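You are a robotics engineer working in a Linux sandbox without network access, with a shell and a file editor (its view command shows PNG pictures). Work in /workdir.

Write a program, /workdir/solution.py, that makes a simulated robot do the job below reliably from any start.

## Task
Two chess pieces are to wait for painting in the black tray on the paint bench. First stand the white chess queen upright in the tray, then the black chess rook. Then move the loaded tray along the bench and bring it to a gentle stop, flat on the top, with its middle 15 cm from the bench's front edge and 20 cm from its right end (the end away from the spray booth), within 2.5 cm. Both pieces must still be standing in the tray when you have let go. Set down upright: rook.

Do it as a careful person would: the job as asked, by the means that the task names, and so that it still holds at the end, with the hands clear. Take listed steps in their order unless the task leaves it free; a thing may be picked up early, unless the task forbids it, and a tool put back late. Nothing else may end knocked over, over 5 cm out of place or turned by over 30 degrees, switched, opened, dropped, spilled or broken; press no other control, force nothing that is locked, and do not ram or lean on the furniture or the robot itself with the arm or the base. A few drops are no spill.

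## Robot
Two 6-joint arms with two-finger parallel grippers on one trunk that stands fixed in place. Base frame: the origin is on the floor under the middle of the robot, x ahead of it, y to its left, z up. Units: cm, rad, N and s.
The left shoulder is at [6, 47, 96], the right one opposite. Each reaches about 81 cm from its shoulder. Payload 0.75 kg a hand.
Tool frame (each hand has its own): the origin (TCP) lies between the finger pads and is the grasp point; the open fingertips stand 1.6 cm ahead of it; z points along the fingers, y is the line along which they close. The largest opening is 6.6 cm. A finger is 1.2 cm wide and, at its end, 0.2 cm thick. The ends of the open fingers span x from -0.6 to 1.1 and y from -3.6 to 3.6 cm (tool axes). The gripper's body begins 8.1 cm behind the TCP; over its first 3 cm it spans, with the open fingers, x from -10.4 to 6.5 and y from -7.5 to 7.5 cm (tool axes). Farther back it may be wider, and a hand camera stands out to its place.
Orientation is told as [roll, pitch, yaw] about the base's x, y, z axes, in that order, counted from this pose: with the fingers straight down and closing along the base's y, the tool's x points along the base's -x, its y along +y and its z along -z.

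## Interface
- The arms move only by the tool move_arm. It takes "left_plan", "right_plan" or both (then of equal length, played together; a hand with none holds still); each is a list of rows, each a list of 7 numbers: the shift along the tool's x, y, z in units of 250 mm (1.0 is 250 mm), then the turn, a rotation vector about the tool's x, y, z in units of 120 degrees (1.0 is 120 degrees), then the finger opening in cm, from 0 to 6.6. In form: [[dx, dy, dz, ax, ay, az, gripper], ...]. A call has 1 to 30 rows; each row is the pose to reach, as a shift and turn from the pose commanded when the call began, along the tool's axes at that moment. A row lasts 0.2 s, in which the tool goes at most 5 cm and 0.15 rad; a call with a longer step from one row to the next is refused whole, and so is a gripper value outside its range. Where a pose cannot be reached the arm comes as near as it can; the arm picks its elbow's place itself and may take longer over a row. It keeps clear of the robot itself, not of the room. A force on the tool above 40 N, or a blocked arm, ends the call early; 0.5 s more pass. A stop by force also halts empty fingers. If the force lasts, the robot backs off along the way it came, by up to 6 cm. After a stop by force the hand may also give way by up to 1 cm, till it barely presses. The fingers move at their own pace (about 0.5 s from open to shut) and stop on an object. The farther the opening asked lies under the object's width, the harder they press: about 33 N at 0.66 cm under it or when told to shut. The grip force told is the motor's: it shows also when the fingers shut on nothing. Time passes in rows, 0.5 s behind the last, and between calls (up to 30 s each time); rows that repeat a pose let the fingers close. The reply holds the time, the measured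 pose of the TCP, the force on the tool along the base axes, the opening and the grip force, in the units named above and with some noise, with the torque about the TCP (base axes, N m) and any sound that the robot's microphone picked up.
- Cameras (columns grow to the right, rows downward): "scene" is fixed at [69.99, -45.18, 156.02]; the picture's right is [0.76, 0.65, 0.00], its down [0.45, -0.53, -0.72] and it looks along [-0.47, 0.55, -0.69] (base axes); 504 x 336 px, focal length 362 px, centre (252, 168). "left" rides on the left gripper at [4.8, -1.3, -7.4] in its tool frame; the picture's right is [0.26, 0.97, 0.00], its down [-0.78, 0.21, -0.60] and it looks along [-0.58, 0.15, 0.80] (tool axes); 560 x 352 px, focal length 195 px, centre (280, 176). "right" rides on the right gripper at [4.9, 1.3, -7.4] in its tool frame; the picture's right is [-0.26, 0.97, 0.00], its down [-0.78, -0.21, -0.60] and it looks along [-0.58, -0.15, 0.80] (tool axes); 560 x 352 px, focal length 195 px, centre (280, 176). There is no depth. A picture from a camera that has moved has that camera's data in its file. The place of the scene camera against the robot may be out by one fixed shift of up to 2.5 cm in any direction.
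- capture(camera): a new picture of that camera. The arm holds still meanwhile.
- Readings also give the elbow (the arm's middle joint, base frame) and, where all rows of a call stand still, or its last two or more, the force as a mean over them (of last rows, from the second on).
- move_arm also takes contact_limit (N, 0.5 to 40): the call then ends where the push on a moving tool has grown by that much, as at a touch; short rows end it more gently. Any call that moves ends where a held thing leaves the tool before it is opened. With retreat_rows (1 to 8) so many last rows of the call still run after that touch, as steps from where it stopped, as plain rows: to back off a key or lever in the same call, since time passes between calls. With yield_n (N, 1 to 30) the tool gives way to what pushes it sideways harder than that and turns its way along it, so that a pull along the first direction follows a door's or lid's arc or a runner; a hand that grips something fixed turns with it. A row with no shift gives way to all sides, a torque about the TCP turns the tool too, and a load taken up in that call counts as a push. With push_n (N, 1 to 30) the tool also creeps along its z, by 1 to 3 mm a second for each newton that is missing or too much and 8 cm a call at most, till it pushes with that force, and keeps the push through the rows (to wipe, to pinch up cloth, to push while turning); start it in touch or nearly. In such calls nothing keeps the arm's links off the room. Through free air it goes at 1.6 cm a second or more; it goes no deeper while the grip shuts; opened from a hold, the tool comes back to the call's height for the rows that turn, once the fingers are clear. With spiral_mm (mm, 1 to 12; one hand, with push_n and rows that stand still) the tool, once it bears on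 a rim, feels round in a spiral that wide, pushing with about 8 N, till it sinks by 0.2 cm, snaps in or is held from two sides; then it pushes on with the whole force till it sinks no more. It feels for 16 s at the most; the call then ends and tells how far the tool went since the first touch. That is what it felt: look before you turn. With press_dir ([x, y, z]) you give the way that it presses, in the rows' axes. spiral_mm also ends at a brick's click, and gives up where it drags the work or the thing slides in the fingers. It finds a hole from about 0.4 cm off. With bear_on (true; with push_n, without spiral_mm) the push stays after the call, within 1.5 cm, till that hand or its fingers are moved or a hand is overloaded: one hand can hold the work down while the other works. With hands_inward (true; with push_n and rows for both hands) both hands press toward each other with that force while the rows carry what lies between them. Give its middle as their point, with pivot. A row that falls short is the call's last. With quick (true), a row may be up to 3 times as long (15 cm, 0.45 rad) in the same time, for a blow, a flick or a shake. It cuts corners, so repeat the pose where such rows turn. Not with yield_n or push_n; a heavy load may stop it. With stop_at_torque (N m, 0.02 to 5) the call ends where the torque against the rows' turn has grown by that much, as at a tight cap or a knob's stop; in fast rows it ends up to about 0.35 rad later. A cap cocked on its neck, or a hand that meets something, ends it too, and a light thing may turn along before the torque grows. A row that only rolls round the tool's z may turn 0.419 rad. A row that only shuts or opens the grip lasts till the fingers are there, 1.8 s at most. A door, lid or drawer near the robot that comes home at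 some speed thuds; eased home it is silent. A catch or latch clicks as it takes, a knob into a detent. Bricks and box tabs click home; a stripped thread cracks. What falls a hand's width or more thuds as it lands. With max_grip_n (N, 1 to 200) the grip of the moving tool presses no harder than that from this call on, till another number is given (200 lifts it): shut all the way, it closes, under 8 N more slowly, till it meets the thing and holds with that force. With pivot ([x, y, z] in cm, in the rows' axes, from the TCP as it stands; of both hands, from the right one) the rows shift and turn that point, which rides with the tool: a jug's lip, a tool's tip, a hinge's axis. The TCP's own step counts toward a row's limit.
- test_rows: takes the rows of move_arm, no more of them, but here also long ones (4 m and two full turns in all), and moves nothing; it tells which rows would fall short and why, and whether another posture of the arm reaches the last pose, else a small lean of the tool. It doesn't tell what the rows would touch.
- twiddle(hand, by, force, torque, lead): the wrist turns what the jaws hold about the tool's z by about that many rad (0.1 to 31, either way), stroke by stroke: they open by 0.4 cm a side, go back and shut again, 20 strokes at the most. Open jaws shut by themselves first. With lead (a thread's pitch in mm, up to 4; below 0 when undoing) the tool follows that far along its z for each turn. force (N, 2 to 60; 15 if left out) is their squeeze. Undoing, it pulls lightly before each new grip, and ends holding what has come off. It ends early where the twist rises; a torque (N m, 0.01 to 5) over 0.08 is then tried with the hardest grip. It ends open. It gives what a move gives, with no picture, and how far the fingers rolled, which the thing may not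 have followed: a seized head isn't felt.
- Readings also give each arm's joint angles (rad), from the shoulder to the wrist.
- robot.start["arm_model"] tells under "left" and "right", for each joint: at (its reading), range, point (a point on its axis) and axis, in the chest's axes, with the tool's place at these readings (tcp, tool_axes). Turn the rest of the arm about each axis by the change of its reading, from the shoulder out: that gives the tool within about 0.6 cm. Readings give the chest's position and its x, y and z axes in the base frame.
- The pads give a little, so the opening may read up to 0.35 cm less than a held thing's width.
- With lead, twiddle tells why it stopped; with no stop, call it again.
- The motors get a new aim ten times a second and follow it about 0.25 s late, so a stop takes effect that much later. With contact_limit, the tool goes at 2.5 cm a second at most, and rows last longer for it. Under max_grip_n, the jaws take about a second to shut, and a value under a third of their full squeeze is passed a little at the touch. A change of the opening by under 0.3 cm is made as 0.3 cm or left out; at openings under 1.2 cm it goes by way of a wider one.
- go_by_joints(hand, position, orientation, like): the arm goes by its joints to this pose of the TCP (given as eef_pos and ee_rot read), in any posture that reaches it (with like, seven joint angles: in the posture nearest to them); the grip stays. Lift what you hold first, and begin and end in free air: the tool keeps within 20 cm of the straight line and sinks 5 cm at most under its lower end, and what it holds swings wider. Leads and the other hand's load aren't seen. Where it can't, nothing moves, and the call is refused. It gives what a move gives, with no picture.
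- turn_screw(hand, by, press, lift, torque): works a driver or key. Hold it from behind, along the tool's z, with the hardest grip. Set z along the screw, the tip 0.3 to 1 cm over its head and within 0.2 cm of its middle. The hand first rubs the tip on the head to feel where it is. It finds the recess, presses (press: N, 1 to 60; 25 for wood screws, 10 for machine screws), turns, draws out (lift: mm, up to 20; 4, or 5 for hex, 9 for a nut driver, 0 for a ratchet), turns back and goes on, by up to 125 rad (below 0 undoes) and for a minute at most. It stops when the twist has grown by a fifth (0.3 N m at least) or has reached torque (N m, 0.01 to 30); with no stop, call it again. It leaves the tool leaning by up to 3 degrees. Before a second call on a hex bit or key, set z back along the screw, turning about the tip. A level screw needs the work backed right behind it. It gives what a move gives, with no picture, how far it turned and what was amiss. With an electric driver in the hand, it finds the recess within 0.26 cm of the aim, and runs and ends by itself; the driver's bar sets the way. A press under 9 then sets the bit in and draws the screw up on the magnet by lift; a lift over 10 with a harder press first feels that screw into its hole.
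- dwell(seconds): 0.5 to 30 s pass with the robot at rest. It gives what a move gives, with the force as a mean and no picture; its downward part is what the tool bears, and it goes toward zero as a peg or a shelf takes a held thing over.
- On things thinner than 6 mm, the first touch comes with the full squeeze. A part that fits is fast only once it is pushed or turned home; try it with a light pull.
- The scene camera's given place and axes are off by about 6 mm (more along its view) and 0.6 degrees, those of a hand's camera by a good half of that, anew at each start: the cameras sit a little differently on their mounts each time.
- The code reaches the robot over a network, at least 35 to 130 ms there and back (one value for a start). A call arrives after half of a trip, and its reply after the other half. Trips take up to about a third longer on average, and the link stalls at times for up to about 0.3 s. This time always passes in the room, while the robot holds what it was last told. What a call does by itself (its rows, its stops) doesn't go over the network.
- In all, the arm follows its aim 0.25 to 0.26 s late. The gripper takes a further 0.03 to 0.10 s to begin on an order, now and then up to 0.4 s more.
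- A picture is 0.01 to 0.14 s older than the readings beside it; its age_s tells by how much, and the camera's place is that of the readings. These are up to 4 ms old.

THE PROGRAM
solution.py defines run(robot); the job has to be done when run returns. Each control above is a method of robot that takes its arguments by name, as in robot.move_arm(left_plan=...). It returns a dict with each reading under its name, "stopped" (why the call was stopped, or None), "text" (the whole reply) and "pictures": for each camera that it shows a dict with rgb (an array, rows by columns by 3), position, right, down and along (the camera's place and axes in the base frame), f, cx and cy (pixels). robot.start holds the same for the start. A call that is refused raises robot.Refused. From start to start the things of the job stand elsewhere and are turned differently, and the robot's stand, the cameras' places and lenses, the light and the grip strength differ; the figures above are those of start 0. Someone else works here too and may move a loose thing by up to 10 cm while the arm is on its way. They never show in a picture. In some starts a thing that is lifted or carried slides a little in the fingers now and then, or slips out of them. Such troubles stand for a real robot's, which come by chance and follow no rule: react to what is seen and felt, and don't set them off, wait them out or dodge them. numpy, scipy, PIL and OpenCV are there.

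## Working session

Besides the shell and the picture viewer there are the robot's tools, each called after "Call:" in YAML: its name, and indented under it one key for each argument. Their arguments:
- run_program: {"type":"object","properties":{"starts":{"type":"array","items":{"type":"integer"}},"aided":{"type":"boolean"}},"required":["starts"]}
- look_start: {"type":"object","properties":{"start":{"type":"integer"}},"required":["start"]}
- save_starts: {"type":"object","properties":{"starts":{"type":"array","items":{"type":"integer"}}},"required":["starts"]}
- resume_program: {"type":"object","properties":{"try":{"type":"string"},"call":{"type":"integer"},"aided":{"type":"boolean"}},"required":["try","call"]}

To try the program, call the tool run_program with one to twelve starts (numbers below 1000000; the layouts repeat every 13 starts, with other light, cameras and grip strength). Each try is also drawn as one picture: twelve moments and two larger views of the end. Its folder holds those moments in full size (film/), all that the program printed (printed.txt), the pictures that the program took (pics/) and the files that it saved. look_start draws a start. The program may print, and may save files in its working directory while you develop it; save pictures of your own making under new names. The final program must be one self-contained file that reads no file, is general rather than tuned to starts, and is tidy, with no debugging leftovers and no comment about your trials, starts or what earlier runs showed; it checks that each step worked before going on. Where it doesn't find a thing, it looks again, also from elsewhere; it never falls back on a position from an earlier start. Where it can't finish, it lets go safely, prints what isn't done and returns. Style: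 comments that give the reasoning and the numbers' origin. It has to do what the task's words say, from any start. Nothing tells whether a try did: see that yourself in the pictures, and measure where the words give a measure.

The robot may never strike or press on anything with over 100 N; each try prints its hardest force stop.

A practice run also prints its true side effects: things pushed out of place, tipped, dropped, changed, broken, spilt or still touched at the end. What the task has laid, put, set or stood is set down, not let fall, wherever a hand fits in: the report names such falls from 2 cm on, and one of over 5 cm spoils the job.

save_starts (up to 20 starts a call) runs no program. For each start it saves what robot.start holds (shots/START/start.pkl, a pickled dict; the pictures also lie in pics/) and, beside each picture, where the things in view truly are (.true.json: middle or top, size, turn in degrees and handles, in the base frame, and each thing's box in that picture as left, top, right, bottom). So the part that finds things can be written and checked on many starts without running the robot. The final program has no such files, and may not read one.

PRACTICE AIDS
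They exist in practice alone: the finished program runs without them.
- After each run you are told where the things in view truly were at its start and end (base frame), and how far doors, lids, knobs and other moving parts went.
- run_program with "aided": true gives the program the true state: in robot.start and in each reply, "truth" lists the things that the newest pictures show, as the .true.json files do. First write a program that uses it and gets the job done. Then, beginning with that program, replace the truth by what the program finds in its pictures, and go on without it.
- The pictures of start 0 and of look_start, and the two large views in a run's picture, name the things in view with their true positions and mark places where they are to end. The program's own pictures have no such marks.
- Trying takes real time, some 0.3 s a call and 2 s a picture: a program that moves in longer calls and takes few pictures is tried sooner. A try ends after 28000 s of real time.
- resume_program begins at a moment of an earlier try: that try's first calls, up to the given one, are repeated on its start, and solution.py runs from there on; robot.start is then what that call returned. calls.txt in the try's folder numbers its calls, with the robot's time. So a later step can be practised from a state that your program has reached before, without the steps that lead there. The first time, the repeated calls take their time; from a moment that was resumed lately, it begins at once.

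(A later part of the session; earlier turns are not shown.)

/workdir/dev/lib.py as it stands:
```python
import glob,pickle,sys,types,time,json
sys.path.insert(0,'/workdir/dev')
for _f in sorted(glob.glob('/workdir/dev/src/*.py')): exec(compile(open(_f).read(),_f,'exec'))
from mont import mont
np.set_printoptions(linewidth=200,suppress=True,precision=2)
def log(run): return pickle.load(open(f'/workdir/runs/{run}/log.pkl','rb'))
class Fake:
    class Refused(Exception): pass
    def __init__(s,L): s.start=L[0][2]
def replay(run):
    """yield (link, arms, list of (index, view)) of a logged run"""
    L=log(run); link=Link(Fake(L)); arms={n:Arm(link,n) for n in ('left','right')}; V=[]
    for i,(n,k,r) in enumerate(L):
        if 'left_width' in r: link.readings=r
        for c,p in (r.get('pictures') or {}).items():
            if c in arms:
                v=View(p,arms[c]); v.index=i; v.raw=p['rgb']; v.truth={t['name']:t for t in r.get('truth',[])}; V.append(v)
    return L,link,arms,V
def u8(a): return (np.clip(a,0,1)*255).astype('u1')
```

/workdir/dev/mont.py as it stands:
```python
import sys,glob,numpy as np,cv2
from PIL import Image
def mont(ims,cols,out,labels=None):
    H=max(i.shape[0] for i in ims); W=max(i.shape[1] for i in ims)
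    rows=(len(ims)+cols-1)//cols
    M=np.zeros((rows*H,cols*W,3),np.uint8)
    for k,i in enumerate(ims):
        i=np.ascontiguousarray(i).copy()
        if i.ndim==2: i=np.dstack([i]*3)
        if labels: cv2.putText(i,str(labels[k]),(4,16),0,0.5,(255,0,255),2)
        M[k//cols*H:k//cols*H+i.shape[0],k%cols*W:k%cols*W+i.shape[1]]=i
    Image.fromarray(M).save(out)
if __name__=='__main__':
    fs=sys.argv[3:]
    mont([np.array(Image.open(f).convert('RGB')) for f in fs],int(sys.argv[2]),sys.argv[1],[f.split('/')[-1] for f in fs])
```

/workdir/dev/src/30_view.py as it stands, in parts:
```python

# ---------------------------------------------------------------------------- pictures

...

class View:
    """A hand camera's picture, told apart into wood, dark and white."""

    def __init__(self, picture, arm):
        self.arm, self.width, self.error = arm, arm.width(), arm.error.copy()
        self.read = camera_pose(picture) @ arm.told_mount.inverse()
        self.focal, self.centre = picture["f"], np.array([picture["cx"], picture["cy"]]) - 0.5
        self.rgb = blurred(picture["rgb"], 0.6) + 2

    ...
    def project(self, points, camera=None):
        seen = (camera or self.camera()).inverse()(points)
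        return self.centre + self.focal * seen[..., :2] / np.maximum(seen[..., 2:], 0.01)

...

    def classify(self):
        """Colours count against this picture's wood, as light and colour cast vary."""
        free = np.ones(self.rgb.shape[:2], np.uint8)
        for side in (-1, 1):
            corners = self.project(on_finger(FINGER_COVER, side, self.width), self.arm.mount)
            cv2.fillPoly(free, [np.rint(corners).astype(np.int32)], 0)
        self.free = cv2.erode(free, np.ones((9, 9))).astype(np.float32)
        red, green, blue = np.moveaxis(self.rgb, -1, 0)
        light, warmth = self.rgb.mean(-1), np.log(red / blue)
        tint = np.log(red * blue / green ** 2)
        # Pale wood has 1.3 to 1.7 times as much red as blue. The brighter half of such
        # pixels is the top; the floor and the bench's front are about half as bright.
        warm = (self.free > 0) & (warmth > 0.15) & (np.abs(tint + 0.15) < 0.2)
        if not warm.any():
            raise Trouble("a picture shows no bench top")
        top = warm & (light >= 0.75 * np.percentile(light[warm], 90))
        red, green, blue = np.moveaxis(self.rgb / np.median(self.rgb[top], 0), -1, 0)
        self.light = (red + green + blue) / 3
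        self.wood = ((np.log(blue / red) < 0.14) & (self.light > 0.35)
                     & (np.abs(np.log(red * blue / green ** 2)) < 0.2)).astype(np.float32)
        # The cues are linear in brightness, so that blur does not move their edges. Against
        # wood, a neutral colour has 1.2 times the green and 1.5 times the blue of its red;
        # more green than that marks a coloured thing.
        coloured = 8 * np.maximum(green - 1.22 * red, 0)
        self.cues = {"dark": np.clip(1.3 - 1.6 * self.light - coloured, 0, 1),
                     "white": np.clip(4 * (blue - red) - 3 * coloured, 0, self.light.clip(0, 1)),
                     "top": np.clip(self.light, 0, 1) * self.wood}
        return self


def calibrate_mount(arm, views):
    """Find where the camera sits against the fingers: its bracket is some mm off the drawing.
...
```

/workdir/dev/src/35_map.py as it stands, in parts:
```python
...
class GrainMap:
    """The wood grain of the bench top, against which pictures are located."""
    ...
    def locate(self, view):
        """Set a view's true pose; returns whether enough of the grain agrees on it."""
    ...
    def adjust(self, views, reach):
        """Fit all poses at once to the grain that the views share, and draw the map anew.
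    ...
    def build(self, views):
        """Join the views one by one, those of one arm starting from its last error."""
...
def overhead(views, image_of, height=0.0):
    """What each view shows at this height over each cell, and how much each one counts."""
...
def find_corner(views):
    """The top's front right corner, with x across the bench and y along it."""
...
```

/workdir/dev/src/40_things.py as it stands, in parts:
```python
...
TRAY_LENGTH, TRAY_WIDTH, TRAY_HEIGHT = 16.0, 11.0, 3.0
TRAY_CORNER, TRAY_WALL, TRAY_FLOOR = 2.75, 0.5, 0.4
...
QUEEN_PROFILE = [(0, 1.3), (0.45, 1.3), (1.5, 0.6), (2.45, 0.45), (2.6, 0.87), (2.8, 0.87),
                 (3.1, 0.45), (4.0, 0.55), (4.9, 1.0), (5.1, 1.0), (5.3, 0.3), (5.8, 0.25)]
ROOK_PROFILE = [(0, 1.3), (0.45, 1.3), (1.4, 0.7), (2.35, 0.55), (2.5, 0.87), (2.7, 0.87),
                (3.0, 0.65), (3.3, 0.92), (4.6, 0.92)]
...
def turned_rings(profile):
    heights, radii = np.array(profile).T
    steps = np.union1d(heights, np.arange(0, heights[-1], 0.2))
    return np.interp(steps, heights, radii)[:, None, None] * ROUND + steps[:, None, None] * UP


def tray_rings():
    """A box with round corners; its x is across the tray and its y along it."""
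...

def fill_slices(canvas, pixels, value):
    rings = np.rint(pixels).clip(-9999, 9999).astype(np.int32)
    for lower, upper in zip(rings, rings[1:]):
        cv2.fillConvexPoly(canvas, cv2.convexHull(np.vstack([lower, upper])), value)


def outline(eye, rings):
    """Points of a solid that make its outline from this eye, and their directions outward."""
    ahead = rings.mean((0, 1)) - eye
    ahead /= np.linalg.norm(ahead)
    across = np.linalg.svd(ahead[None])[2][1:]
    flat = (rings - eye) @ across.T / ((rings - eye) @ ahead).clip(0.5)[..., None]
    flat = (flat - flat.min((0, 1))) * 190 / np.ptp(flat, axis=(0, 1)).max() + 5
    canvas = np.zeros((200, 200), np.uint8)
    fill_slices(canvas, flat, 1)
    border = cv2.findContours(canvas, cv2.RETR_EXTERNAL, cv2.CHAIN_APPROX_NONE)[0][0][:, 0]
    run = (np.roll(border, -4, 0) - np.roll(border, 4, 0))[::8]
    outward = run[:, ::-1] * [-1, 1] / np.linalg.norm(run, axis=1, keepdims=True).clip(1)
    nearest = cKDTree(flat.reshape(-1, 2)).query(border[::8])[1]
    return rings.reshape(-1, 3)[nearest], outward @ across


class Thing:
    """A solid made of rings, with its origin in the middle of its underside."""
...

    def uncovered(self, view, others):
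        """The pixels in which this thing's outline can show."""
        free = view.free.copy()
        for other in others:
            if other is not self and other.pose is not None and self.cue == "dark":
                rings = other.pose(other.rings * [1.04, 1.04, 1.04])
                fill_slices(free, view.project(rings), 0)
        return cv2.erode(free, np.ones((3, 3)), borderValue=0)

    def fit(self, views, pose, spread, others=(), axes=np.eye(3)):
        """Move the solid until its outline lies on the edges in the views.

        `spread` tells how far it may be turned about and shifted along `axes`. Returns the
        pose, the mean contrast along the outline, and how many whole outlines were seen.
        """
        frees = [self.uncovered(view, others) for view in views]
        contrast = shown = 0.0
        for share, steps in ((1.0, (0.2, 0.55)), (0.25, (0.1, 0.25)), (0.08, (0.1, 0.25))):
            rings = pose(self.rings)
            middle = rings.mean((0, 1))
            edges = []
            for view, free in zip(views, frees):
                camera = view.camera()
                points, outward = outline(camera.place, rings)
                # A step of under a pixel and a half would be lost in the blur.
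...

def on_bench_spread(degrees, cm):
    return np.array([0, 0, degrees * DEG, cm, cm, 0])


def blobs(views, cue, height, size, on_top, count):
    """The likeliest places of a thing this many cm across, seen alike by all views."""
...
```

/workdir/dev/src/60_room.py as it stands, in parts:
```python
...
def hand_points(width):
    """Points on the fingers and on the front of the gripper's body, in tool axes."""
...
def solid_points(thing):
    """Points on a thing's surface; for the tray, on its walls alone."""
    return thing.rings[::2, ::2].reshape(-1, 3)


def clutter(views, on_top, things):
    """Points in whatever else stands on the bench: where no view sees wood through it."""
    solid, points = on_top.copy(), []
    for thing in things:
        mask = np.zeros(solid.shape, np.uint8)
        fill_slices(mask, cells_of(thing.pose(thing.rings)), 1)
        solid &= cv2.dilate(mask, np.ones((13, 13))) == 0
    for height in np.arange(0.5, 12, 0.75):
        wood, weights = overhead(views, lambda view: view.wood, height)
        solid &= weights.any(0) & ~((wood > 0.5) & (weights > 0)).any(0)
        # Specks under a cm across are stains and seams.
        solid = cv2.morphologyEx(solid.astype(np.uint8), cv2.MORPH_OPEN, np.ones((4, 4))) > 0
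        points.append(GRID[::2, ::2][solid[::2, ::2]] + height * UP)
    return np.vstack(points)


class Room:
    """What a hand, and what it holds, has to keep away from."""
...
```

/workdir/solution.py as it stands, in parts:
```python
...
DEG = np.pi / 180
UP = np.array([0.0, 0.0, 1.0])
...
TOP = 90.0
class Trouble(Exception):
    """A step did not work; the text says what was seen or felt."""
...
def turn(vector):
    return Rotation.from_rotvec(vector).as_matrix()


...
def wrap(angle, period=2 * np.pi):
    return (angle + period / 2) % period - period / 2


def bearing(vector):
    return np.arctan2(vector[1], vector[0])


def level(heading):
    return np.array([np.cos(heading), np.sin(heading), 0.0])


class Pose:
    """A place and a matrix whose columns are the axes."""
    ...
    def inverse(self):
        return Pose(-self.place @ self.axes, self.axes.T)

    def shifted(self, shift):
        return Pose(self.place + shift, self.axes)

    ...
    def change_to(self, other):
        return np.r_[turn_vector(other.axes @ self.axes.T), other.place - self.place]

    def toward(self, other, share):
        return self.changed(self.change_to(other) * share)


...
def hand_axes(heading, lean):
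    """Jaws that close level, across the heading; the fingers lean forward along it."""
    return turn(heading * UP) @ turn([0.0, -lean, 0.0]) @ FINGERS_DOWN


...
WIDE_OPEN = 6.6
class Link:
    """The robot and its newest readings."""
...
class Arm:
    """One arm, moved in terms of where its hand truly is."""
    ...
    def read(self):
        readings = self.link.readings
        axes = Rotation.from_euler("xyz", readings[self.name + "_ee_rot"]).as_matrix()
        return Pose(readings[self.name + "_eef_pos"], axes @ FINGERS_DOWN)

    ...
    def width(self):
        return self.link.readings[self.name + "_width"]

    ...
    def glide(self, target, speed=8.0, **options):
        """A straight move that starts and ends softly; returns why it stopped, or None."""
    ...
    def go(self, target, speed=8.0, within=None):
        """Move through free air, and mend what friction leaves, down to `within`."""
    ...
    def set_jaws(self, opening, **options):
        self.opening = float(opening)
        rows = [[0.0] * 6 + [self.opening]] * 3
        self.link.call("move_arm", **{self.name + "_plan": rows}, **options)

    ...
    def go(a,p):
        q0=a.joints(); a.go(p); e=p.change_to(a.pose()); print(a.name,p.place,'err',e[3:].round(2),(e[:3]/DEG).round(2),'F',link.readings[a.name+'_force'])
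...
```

View /workdir/dev/m1.png

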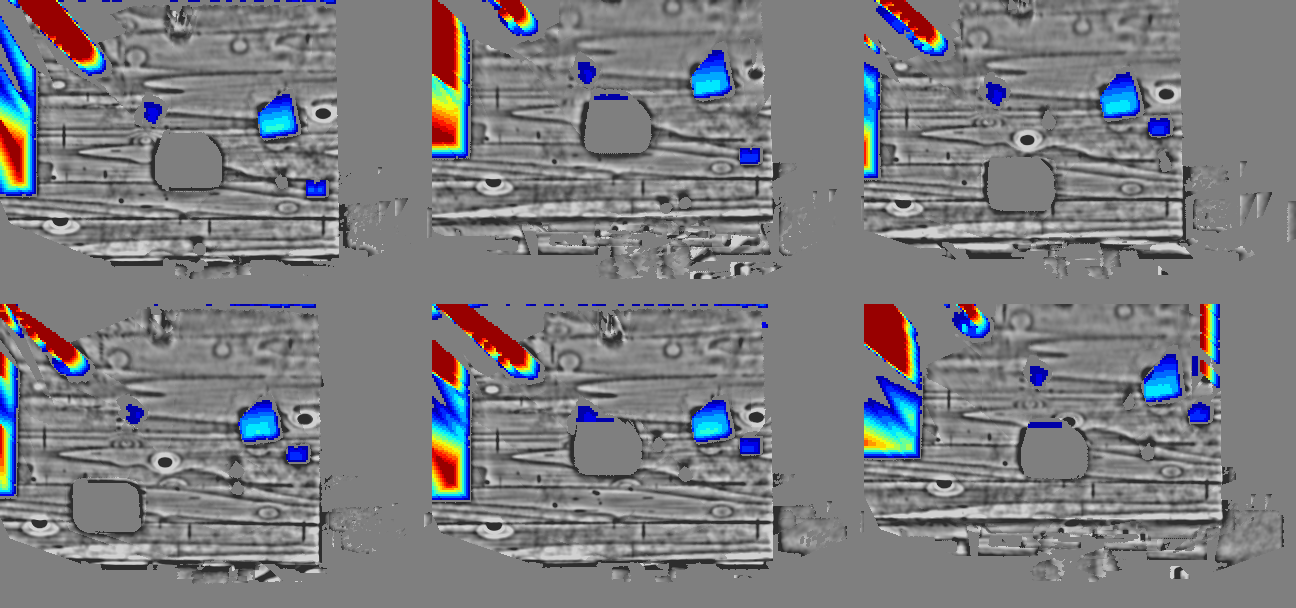

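```bash
cd /workdir/dev; python - <<'EOF'
s=open('src/60_room.py').read()
a=s.index("    solid, points = on_top.copy(), []"); b=s.index("        # Specks")
s=s[:a]+'''    solid, points = on_top.copy(), []
    frees = {view: view.uncovered(things, 9) for view in views}
    for height in np.arange(0.5, 12, 0.75):
        wood, weights = overhead(views, lambda view: view.wood, height)
        shown = overhead(views, frees.get, height)[0] > 0.5
        solid &= (shown & (weights > 0)).any(0) & ~((wood > 0.5) & (weights > 0)).any(0)
'''+s[b:]
open('src/60_room.py','w').write(s)
s=open('src/40_things.py').read()
a=s.index("    def uncovered(self"); b=s.index("    def fit(self")
s=s[:a]+s[b:]
s=s.replace('''        frees = [self.uncovered(view, others) for view in views]
''','''        frees = [view.uncovered(others, 5) for view in views]
''')
a=s.index("def fill_slices"); b=s.index("def outline")
fs=s[a:b]; s=s[:a]+s[b:]
s=s.replace('''def on_bench_spread''','''class Piece(Thing):
    """A chess piece. It is gripped at its head, which is widest at the height `head`."""

    def __init__(self, name, cue, profile, head):
        super().__init__(name, cue, turned_rings(profile))
        self.head, self.head_width = head, 2 * np.interp(head, *np.transpose(profile))
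        self.foot_radius = profile[0][1]

    def tilt(self):
        return np.arccos(self.pose.axes[2, 2].clip(-1, 1))

    def lying(self, middle, direction):
        """The pose in which it rests on the rims of foot and head, around this point."""
        dip = np.arctan2(self.foot_radius - self.head_width / 2, self.head)
        axes = turn(direction * UP) @ turn([0, np.pi / 2 + dip, 0])
        return Pose(middle - self.height / 2 * level(direction) + self.foot_radius * UP, axes)


def on_bench_spread''')
open('src/40_things.py','w').write(s)
s=open('src/30_view.py').read()
s=s.replace("class View:",fs+"class View:")
s=s.replace('''    def classify(self):''','''    def uncovered(self, things, margin):
        """The pixels that show neither the fingers nor one of these things."""
        free = np.ones_like(self.free)
        for thing in things:
            if thing.pose is not None:
                fill_slices(free, self.project(thing.pose(thing.rings)), 0)
        return cv2.erode(free, np.ones((margin, margin))) * self.free

    def classify(self):''')
open('src/30_view.py','w').write(s)
EOF
cat > src/70_scene.py <<'EOF'


# ------------------------------------------------------------------------------- the scene

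# Along a true outline the cue falls by 0.6 to 0.9; along stains and shadows by under 0.3.
GOOD_CONTRAST = 0.45


class Scene:
    """What is known of the bench and of the things on it."""

    def __init__(self):
        self.map = GrainMap()
        self.tray = Thing("tray", "dark", tray_rings())
        self.queen = Piece("queen", "white", QUEEN_PROFILE, 5.0)
        self.rook = Piece("rook", "dark", ROOK_PROFILE, 4.0)
        self.things = [self.tray, self.queen, self.rook]
        self.corner, self.clutter = None, None

    def chart(self, views):
        self.map.build(views)
        self.corner = find_corner(views)
        self.map.on_top = self.inside_edges(GRID) > 0.75
        self.map.adjust(views, 3)
        self.corner = find_corner(views)

    def inside_edges(self, points):
        """How far points are from the nearer of the front edge and the right end."""
        return self.corner.inverse()(points)[..., :2].min(-1)

    def inside_tray(self, point):
        """How far a point is inside the tray's walls; below 0 outside them."""
        across, along = np.abs(self.tray.pose.inverse()(point)[:2])
        return min(TRAY_WIDTH / 2 - across, TRAY_LENGTH / 2 - along) - TRAY_WALL

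    def floor_under(self, point):
        inside = self.tray.pose is not None and self.inside_tray(point) > 0
        return np.array([point[0], point[1], TOP + TRAY_FLOOR * inside])

    def others(self, *but):
        return [thing for thing in self.things if thing not in but and thing.pose is not None]

    def room(self, *but):
        return Room(self.clutter, self.others(*but))

    def fit(self, thing, views, pose, spread, axes=np.eye(3)):
        """An outline fit and its mark: the contrast, less where little of the thing shows."""
        hiding = self.others(thing) if thing.cue == "dark" else []
        pose, contrast, shown = thing.fit(views, pose, spread, hiding, axes)
        return pose, contrast * min(1, shown / 0.3)

    def follow(self, thing, views, cm=0.7):
        """Measure a thing anew near its last place; returns whether it is there."""
        upright = thing is not self.tray and thing.tilt() < 10 * DEG
        pose, mark = self.fit(thing, views, thing.pose, on_bench_spread(0 if upright else 5, cm))
        note(f"follow {thing.name} {pose.place - thing.pose.place} {mark:.2f}")
        if mark > GOOD_CONTRAST:
            thing.pose = pose
        return mark > GOOD_CONTRAST

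    def find_tray(self, views):
        place = blobs(views, "dark", 2.0, 12.0, self.map.on_top, 2)
        fits = [self.fit(self.tray, views, Pose(p, turn(angle * DEG * UP)), on_bench_spread(25, 2))
                for p in place for angle in (-60, 0, 60)]
        pose, mark = max(fits, key=lambda fit: fit[1])
        note(f"find tray {pose.place} {mark:.2f}")
        if mark > GOOD_CONTRAST:
            self.tray.pose = Pose(pose.place, turn(wrap(bearing(pose.axes[:, 0]), np.pi) * UP))
        return mark > GOOD_CONTRAST

    def find_piece(self, piece, views):
        places = [self.floor_under(p) for p in blobs(views, piece.cue, 1.2, 3.0, self.map.on_top, 4)]
        fits = [self.fit(piece, views, Pose(p), on_bench_spread(0, 1.2)) for p in places]
        pose, mark = max(fits, key=lambda fit: fit[1])
        note(f"find {piece.name} {pose.place} {mark:.2f}")
        if mark > GOOD_CONTRAST:
            piece.pose = pose
        return mark > GOOD_CONTRAST

    def find(self, thing, views):
        return self.find_tray(views) if thing is self.tray else self.find_piece(thing, views)
EOF
cat > src/75_plan.py <<'EOF'


# -------------------------------------------------------------------------------- planning

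PAD = np.array([0.22, 0.0, 0.0])    # the middle of the pads, in tool axes
LOOK_BACK = 7.0       # the hand comes and goes along its fingers, from this far back
PIECE_OPENING = 4.6   # 1.3 cm to spare on each side of a head, and slim enough between pieces
CARRY_HEIGHT = TRAY_HEIGHT + 1.3
LEAST_GAP = 0.6


def backed(hand, distance=LOOK_BACK):
    return hand.shifted(-distance * hand.axes[:, 2])


def lean_of(hand):
    return np.arctan2(-hand.axes[2, 0], -hand.axes[2, 2])


def cost_of(arm, room, hand, width):
    """How awkward it is to work in this pose and to come and go; infinite if it can't be done."""
    poses = [hand, backed(hand, LOOK_BACK / 2), backed(hand), hand.shifted(CARRY_HEIGHT * UP)]
    strain = max(arm.strain(pose) for pose in poses)
    if strain > 1:
        return np.inf
    points = hand_points(width)
    gap = room.gap(poses, points)
    if gap < LEAST_GAP or hand(points[points[:, 2] < -4])[:, 2].min() < TOP + 1:
        return np.inf
    # At 25 degrees of lean the camera sees a piece from the side, and the body is still high.
    return strain ** 2 + (3 - gap) ** 2 / 3 + (lean_of(hand) / DEG - 25) ** 2 / 900


def grips(piece, lean):
    """Poses of a hand with this lean that have the piece's head between the pads."""
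    head = piece.pose(piece.head * UP)
    for heading in np.arange(24) * 15 * DEG:
        axes = hand_axes(heading, lean)
        yield Pose(head - axes @ PAD, axes)


def plan_move(arms, room, piece, places):
    """The easiest arm, grip and hand pose at the end to stand a piece at one of the places."""
    plans = []
    for arm, lean in itertools.product(arms, np.arange(5, 50, 10) * DEG):
        cost, pick = min(((cost_of(arm, room, hand, PIECE_OPENING), hand)
                          for hand in grips(piece, lean)), key=lambda option: option[0])
        if cost < np.inf:
            more, put = plan_put(arm, room, pick.inverse() @ piece.pose, places)
            plans.append((cost + more, arm, pick, put))
    best = min(plans, key=lambda plan: plan[0], default=[np.inf])
    return best[1:] if best[0] < np.inf else None


def plan_put(arm, room, hold, places):
    hands = [Pose(place, turn(spin * 15 * DEG * UP)) @ hold.inverse()
             for place in places for spin in range(24)]
    return min(((cost_of(arm, room, hand, PIECE_OPENING), hand) for hand in hands),
               key=lambda option: option[0])


def plan_path(arm, room, start, end, points, lifts):
    """Waypoints between two poses: the straight way, or a higher one, or one round a corner."""
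    aside = np.cross(UP, level(bearing(end.place - start.place)))
    best = (np.inf, None)
    for lift, swerve in itertools.product(lifts, (0, -4, 4, -8, 8, -13, 13)):
        way = [start, start.shifted(lift * UP),
               start.toward(end, 0.5).shifted(lift * UP + swerve * aside),
               end.shifted(lift * UP), end]
        poses = [a.toward(b, share) for a, b in zip(way, way[1:])
                 for share in np.linspace(0, 1, 2 + int(np.linalg.norm(b.place - a.place) / 1.5))]
        if max(arm.strain(pose) for pose in poses[1:-1]) < np.inf:
            cost = (3 - room.gap(poses, points)) ** 2 + 0.7 * lift + 0.08 * abs(swerve)
            keep = [lift > 0, swerve != 0, lift > 0, True]
            best = min(best, (cost, list(itertools.compress(way[1:], keep))), key=lambda o: o[0])
    if best[1] is None:
        raise Trouble(f"the {arm.name} arm has no way there")
    return best[1]
EOF
cat > src/80_job.py <<'EOF'


# --------------------------------------------------------------------------------- the job

# Where the left hand takes its first pictures (x, y, height over the top, heading in degrees);
# the right hand mirrors them. They overlap, and the last two look out over the bench's edges.
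SURVEY = [(24, 28, 21, -35), (27, 12, 20, -35), (41, 14, 17, -35), (45, 20, 17, -80)]
PARK = (22, 36, 20, -35)
SLOT = 2.6    # each piece stands this far from the tray's middle, along it


class Job:
    def __init__(self, robot):
        self.robot, self.link = robot, Link(robot)
        self.arms = [Arm(self.link, name) for name in ("left", "right")]
        self.scene = Scene()

    @staticmethod
    def station(arm, x, y, height, heading):
        return Pose([x, arm.side * y, TOP + height], hand_axes(arm.side * heading * DEG, 10 * DEG))

    def picture(self, arm):
        return View(self.robot.capture(camera=arm.name)["pictures"][arm.name], arm)

    def look(self, arm):
        """A picture, which also tells where the hand truly is."""
        view = self.picture(arm).classify()
        if self.scene.map.locate(view):
            note(f"look {arm.name} agree {view.agree} d {(view.error - arm.error)[:3] / DEG} {(view.error - arm.error)[3:]}")
            arm.error = view.error
        else:
            note("look not located")
        return view

    def survey(self):
        views = []
        for arm in self.arms:
            hand = arm.pose()
            arm.set_jaws(WIDE_OPEN)
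            arm.go(Pose([PARK[0], hand.place[1], TOP + PARK[2]], hand.axes), 15)
            arm.go(self.station(arm, *PARK), 15)
        for arm in self.arms:
            own = []
            for station in SURVEY:
                arm.go(self.station(arm, *station), 15)
                own.append(self.picture(arm))
            arm.go(self.station(arm, *PARK), 15)
            calibrate_mount(arm, own)
            views += [view.classify() for view in own]
        self.scene.chart(views)
        for view in views[::-1]:
            view.arm.error = view.error
        for thing in self.scene.things:
            if not self.scene.find(thing, views):
                raise Trouble(f"the {thing.name} is not to be seen")
        self.scene.clutter = clutter(views, self.scene.map.on_top, self.scene.things)
        note(f"corner {self.scene.corner.place} {bearing(self.scene.corner.axes[:, 0]) / DEG:.1f}")

    def travel(self, arm, target):
        """Take the empty hand to a pose, with the other one out of the way."""
        for other in self.arms:
            park = self.station(other, *PARK)
            if other is not arm and np.linalg.norm(other.pose().place - park.place) > 5:
                self.follow_path(other, park, self.scene.room(), hand_points(other.opening), 15)
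        self.follow_path(arm, target, self.scene.room(), hand_points(arm.opening), 12)

    def follow_path(self, arm, target, room, points, speed):
        for pose in plan_path(arm, room, arm.pose(), target, points, (0, 2, 4, 7)):
            arm.go(pose, speed)

    def slots(self, piece):
        tray = self.scene.tray.pose
        return [tray([0, SLOT * (-1 if piece is self.scene.queen else 1), TRAY_FLOOR])]

    def stand_in_tray(self, piece):
        scene = self.scene
        plan = plan_move(self.arms, scene.room(piece), piece, self.slots(piece))
        if plan is None:
            raise Trouble("no plan")
        arm, pick, put = plan
        note(f"plan {piece.name} {arm.name} lean {lean_of(pick) / DEG:.0f} head {bearing(pick.axes[:, 1]) / DEG - 90:.0f} {bearing(put.axes[:, 1]) / DEG - 90:.0f}")
        hold = pick.inverse() @ piece.pose
        self.travel(arm, backed(pick))
        arm.set_jaws(PIECE_OPENING)
        if not scene.follow(piece, [self.look(arm)]):
            raise Trouble("gone")
        pick = piece.pose @ hold.inverse()
        arm.go(pick, 6, 0.2)
        if not scene.follow(piece, [self.look(arm)], 0.4):
            raise Trouble("gone")
        pick = piece.pose @ hold.inverse()
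        note(f"at pick {arm.pose().place - pick.place}")
        arm.set_jaws(0, max_grip_n=15)
        note(f"width {arm.width()} {self.link.readings[arm.name + '_gripper_force']}")
        hold = arm.pose().inverse() @ piece.pose
        arm.go(arm.pose().shifted(CARRY_HEIGHT * UP), 5)
        view = self.look(arm)
        pose, mark = scene.fit(piece, [view], arm.pose() @ hold, np.array([3 * DEG, 8 * DEG, 0, .4, .1, .4]), arm.pose().axes)
        change = (arm.pose() @ hold).change_to(pose)
        note(f"in hand {change[:3] / DEG} {change[3:]} {mark:.2f} width {arm.width()}")
        points = np.vstack([hand_points(arm.width()), hold(solid_points(piece))])
        self.follow_path(arm, put.shifted((CARRY_HEIGHT - TRAY_FLOOR) * UP), scene.room(piece), points, 7)
        piece.pose = arm.pose() @ hold
        view = self.look(arm)
        scene.follow(scene.tray, [view])
        put = plan_put(arm, scene.room(piece), hold, self.slots(piece))[1]
        arm.go(put.shifted(1.0 * UP), 4, 0.25)
        note(f"above {arm.pose().place - put.place} F {self.link.readings[arm.name + '_force']} width {arm.width()}")
        stopped = arm.glide(put.shifted(-0.4 * UP), 1.5, contact_limit=6)
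        note(f"down {arm.pose().place - put.place} F {self.link.readings[arm.name + '_force']} {stopped}")
        piece.pose = Pose(scene.floor_under(arm.pose()(hold.place)))
        arm.set_jaws(PIECE_OPENING)
        note(f"open {arm.pose().place - put.place} F {self.link.readings[arm.name + '_force']}")
        self.look(arm)
        arm.go(backed(put), 6)
        scene.follow(piece, [self.look(arm)])


def run(robot):
    job = Job(robot)
    job.survey()
    job.stand_in_tray(job.scene.queen)
    job.stand_in_tray(job.scene.rook)
    for arm in job.arms:
        job.travel(arm, job.station(arm, *PARK))
EOF
cat > rec.py <<'EOF'


# ---- dev only: record every reply
import pickle as _pickle
np.set_printoptions(linewidth=200,suppress=True,precision=2)
_rec=None
def note(text): print(f'[{len(_rec.log)-1}]' if _rec else '',text)
class _Rec:
    def __init__(s,robot): s._r=robot; s.start=robot.start; s.Refused=robot.Refused; s.log=[('start',{},robot.start)]
    def __getattr__(s,n):
        f=getattr(s._r,n)
        def g(**k):
            r=f(**k); s.log.append((n,k,r)); return r
        return g
_run=run
def run(robot):
    global _rec
    _rec=r=_Rec(robot)
    try: _run(r)
    finally: _pickle.dump(r.log,open('log.pkl','wb'))
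EOF
echo "note=print" >> lib.py
cat src/*.py rec.py > ../solution.py; python -c "import ast;ast.parse(open('../solution.py').read())"
```

```text
(no output)
```

Call:
run_program:
  starts: [10]
  aided: true

```text
start 10: the program ran to its end; ended at 118 s after 67 calls; force stops 0; side effects: none; picture: runs/008_start10/film.png
truly, at the start (base frame, cm): printed queen middle [45.2, -3.1, 92.9], turned 69.0 degrees; vat top [50.8, 16.5, 90.4], turned 90.0 degrees; printed rook middle [52.6, 3.6, 92.3], turned -6.0 degrees; resin vat middle [50.8, 16.5, 91.5], turned 90.0 degrees; paint bench front top top [38.5, 12.5, 90.0], turned -90.0 degrees; printed mount middle [52.0, -19.5, 91.0], turned 90.0 degrees; sponge middle [57.0, -10.0, 91.6]; paint bench second drawer middle [45.0, 7.3, 76.8], slid to 0.0 (shut 0.0, open 36.0)
truly, at the end (base frame, cm): printed queen middle [50.3, 13.9, 93.3], turned 84.0 degrees; vat top [50.8, 16.5, 90.4], turned 90.0 degrees; printed rook middle [50.4, 18.9, 92.7], turned -19.0 degrees; resin vat middle [50.8, 16.5, 91.5], turned 90.0 degrees; paint bench front top top [38.5, 12.5, 90.0], turned -90.0 degrees; printed mount middle [52.0, -19.5, 91.0], turned 90.0 degrees
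truly, parts that move: paint bench second drawer slides from 0 (shut) to 360 (open) mm: 0 at the start, 0 to 0 on the way, 0 at the end; spray cleaner trigger turns from 0 (shut) to 20 (open) degrees: -0 at the start, -0 to -0 on the way, -0 at the end
[24] find tray [50.66 16.12 90.  ] 0.76
[24] find queen [45.05 -3.56 90.  ] 0.85
[24] find rook [52.49  3.19 90.  ] 0.79
[24] corner [ 24.01 -25.78  90.  ] 0.7
[24] plan queen left lean 35 head -45 -30
[27] look left agree 90 d [-0.37  0.24 -0.45] [-0.03 -0.23  0.  ]
[27] follow queen [0.03 0.02 0.  ] 0.81
[31] look left agree 37 d [-0.09  0.03 -0.14] [-0.05  0.07  0.07]
[31] follow queen [0.09 0.01 0.  ] 0.59
[31] at pick [-0.2   0.06  0.04]
[32] width 1.55 12.5
[34] look left agree 72 d [ 0.03 -0.1   0.23] [ 0.04 -0.03 -0.05]
[34] in hand [-2.94 -4.66  0.74] [-0.06 -0.14  0.01] 0.75 width 1.55
[38] look left agree 65 d [ 0.11  0.18 -0.24] [-0.17 -0.07 -0.09]
[38] follow tray [-0.25  0.    0.  ] 0.80
[39] above [0.03 0.01 1.02] F [2.7, -1.7, 7.1] width 1.55
[40] down [-0.16  0.01 -0.06] F [-6.7, 6.1, -2.9] stopped in row 6 (left hand): the force on the tool changed by as much as was asked; the commanded pose now lies on the row's line, as far along as the tool got
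[41] open [-0.18 -0.01 -0.06] F [0.8, -1.5, 1.4]
[42] look left agree 43 d [-0.12  0.1  -0.32] [0.   0.05 0.02]
[44] look left agree 107 d [ 0.06 -0.08  0.22] [ 0.06  0.05 -0.02]
[44] follow queen [-0.21 -0.02  0.  ] 0.68
[44] plan rook left lean 35 head -30 -60
[47] look left agree 102 d [-0.08 -0.17  0.24] [ 0.03 -0.04  0.12]
[47] follow rook [-0.06  0.04  0.  ] 0.75
[51] look left agree 28 d [0.09 0.05 0.03] [-0.06 -0.09  0.01]
[51] follow rook [-0.04 -0.05  0.  ] 0.64
[51] at pick [-0.15  0.11 -0.34]
[52] width 1.85 16.1
[54] look left agree 52 d [-0.3  -0.24 -0.21] [-0.01  0.29 -0.03]
[54] in hand [ -2.64 -13.17   2.69] [ 0.86 -0.17 -0.51] 0.69 width 1.85
[59] look left agree 55 d [ 0.6   0.74 -0.28] [-0.22 -0.3  -0.27]
[59] follow tray [0.09 0.04 0.  ] 0.66
[60] above [-0.03  0.08  0.84] F [17.8, -6.8, -0.9] width 1.85
[61] down [-0.22  0.11  0.52] F [-1.5, 0.7, -1.1] stopped in row 3 (left hand): the force on the tool changed by as much as was asked; the commanded pose now lies on the row's line, as far along as the tool got
[62] open [-0.35  0.25  0.4 ] F [-4.7, 3.5, -2.8]
[63] look left agree 32 d [-0.18  0.09 -0.04] [ 0.11 -0.05  0.1 ]
[65] look left agree 86 d [ 0.11 -0.04  0.07] [-0.06  0.02 -0.03]
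[65] follow rook [0. 0. 0.] 0.00
```

```bash
cd /workdir/dev; cat > sh.py <<'EOF'
import sys,glob,numpy as np
from PIL import Image
from mont import mont
run=sys.argv[1]; lo=int(sys.argv[2]); hi=int(sys.argv[3])
fs=[f for f in sorted(glob.glob(f'/workdir/runs/{run}/pics/*.png')) if lo<=int(f.split('/')[-1].split('_')[0])<=hi]
mont([np.array(Image.open(f).convert('RGB')) for f in fs],3,'/workdir/dev/m1.png',[f.split('/')[-1] for f in fs])
EOF
python sh.py 008_start10 27 70
```

```text
(no output)
```

View /workdir/dev/m1.png

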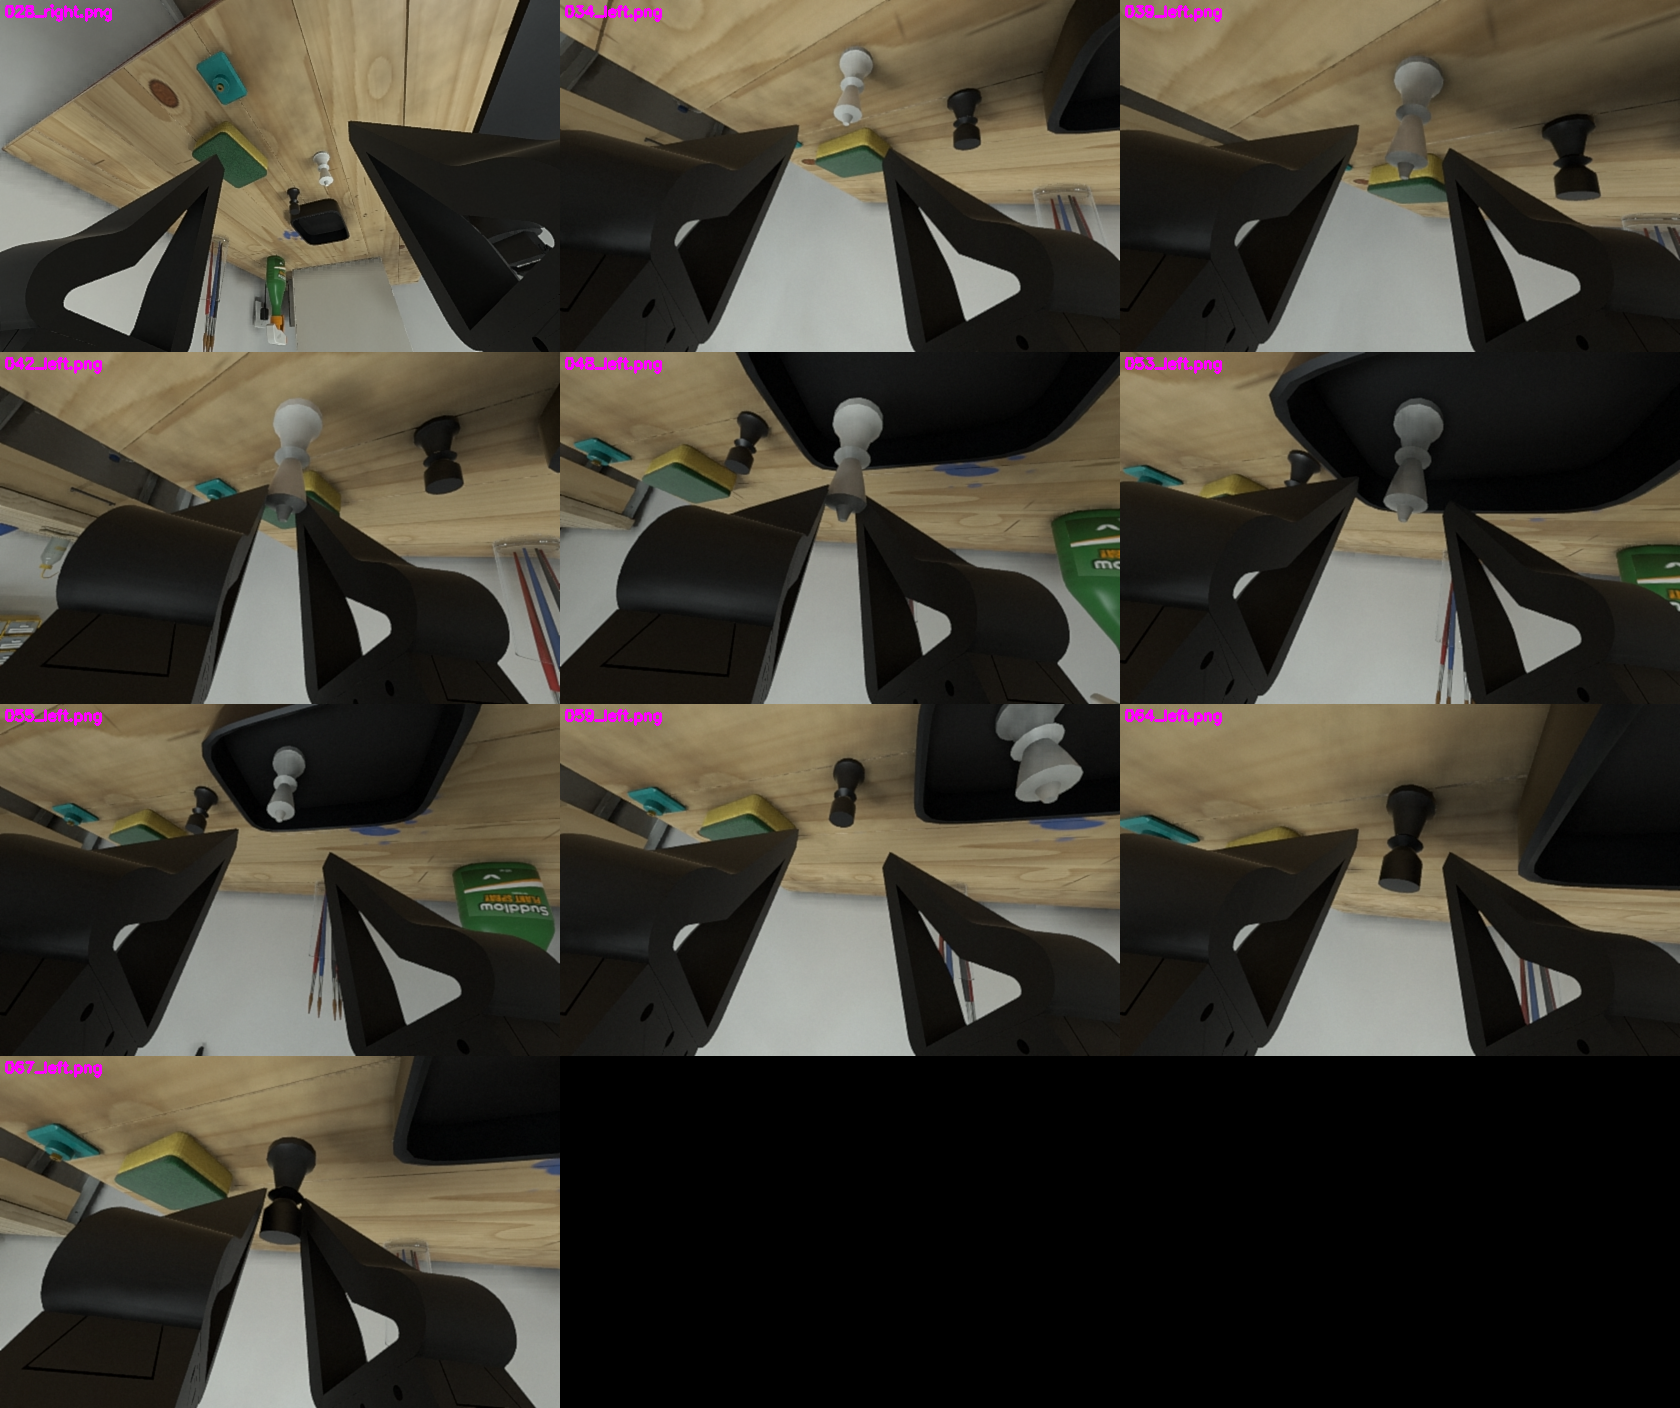

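```bash
cd /workdir/dev; python - <<'EOF'
from lib import *
L,link,arms,V=replay('008_start10')
vs=[v for v in V if v.index>=59]
ims=[v.raw for v in vs]+[u8((v.raw/80.)**0.7) for v in vs]
g={v.index:v for v in V}
for i,(x,y) in ((31,(290,115)),(51,(285,135)),(42,(292,110))):
    ims.append(cv2.resize(g[i].raw[y-70:y+70,x-110:x+110],None,fx=2.5,fy=2.5,interpolation=cv2.INTER_CUBIC))
mont(ims,3,'m1.png')
for i,(n,k,r) in enumerate(L):
    if n=='capture' and i>25:
        print(i,[(t['name'][8:],t['centre'],t['tilt'],t['foot_top_z']) for t in r['truth'] if t['name'] in('printed queen','printed rook')])
EOF
```

```text
27 [('queen', [45.2, -3.1, 92.9], 0, [90.0, 95.8]), ('rook', [52.6, 3.6, 92.3], 0, [90.0, 94.6])]
31 [('queen', [45.2, -3.1, 92.9], 0, [90.0, 95.8]), ('rook', [52.6, 3.6, 92.3], 0, [90.0, 94.6])]
34 [('queen', [45.1, -2.9, 96.5], 1, [93.6, 99.4]), ('rook', [52.6, 3.6, 92.3], 0, [90.0, 94.6])]
38 [('queen', [50.7, 13.9, 96.9], 0, [94.0, 99.8]), ('rook', [52.6, 3.6, 92.3], 0, [90.0, 94.6])]
42 [('queen', [50.3, 13.9, 93.3], 0, [90.4, 96.2]), ('rook', [52.6, 3.6, 92.3], 0, [90.0, 94.6])]
44 [('queen', [50.3, 13.9, 93.3], 0, [90.4, 96.2]), ('rook', [52.6, 3.6, 92.3], 0, [90.0, 94.6])]
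47 [('queen', [50.3, 13.9, 93.3], 0, [90.4, 96.2]), ('rook', [52.6, 3.6, 92.3], 0, [90.0, 94.6])]
51 [('queen', [50.3, 13.9, 93.3], 0, [90.4, 96.2]), ('rook', [52.6, 3.6, 92.3], 0, [90.0, 94.6])]
54 [('queen', [50.3, 13.9, 93.3], 0, [90.4, 96.2]), ('rook', [52.7, 3.6, 96.7], 0, [94.4, 99.0])]
59 [('queen', [50.3, 13.9, 93.3], 0, [90.4, 96.2]), ('rook', [50.6, 18.6, 97.0], 0, [94.7, 99.3])]
63 [('queen', [50.3, 13.9, 93.3], 0, [90.4, 96.2]), ('rook', [50.4, 18.9, 92.7], 0, [90.4, 95.0])]
65 [('queen', [50.3, 13.9, 93.3], 0, [90.4, 96.2]), ('rook', [50.4, 18.9, 92.7], 0, [90.4, 95.0])]
```

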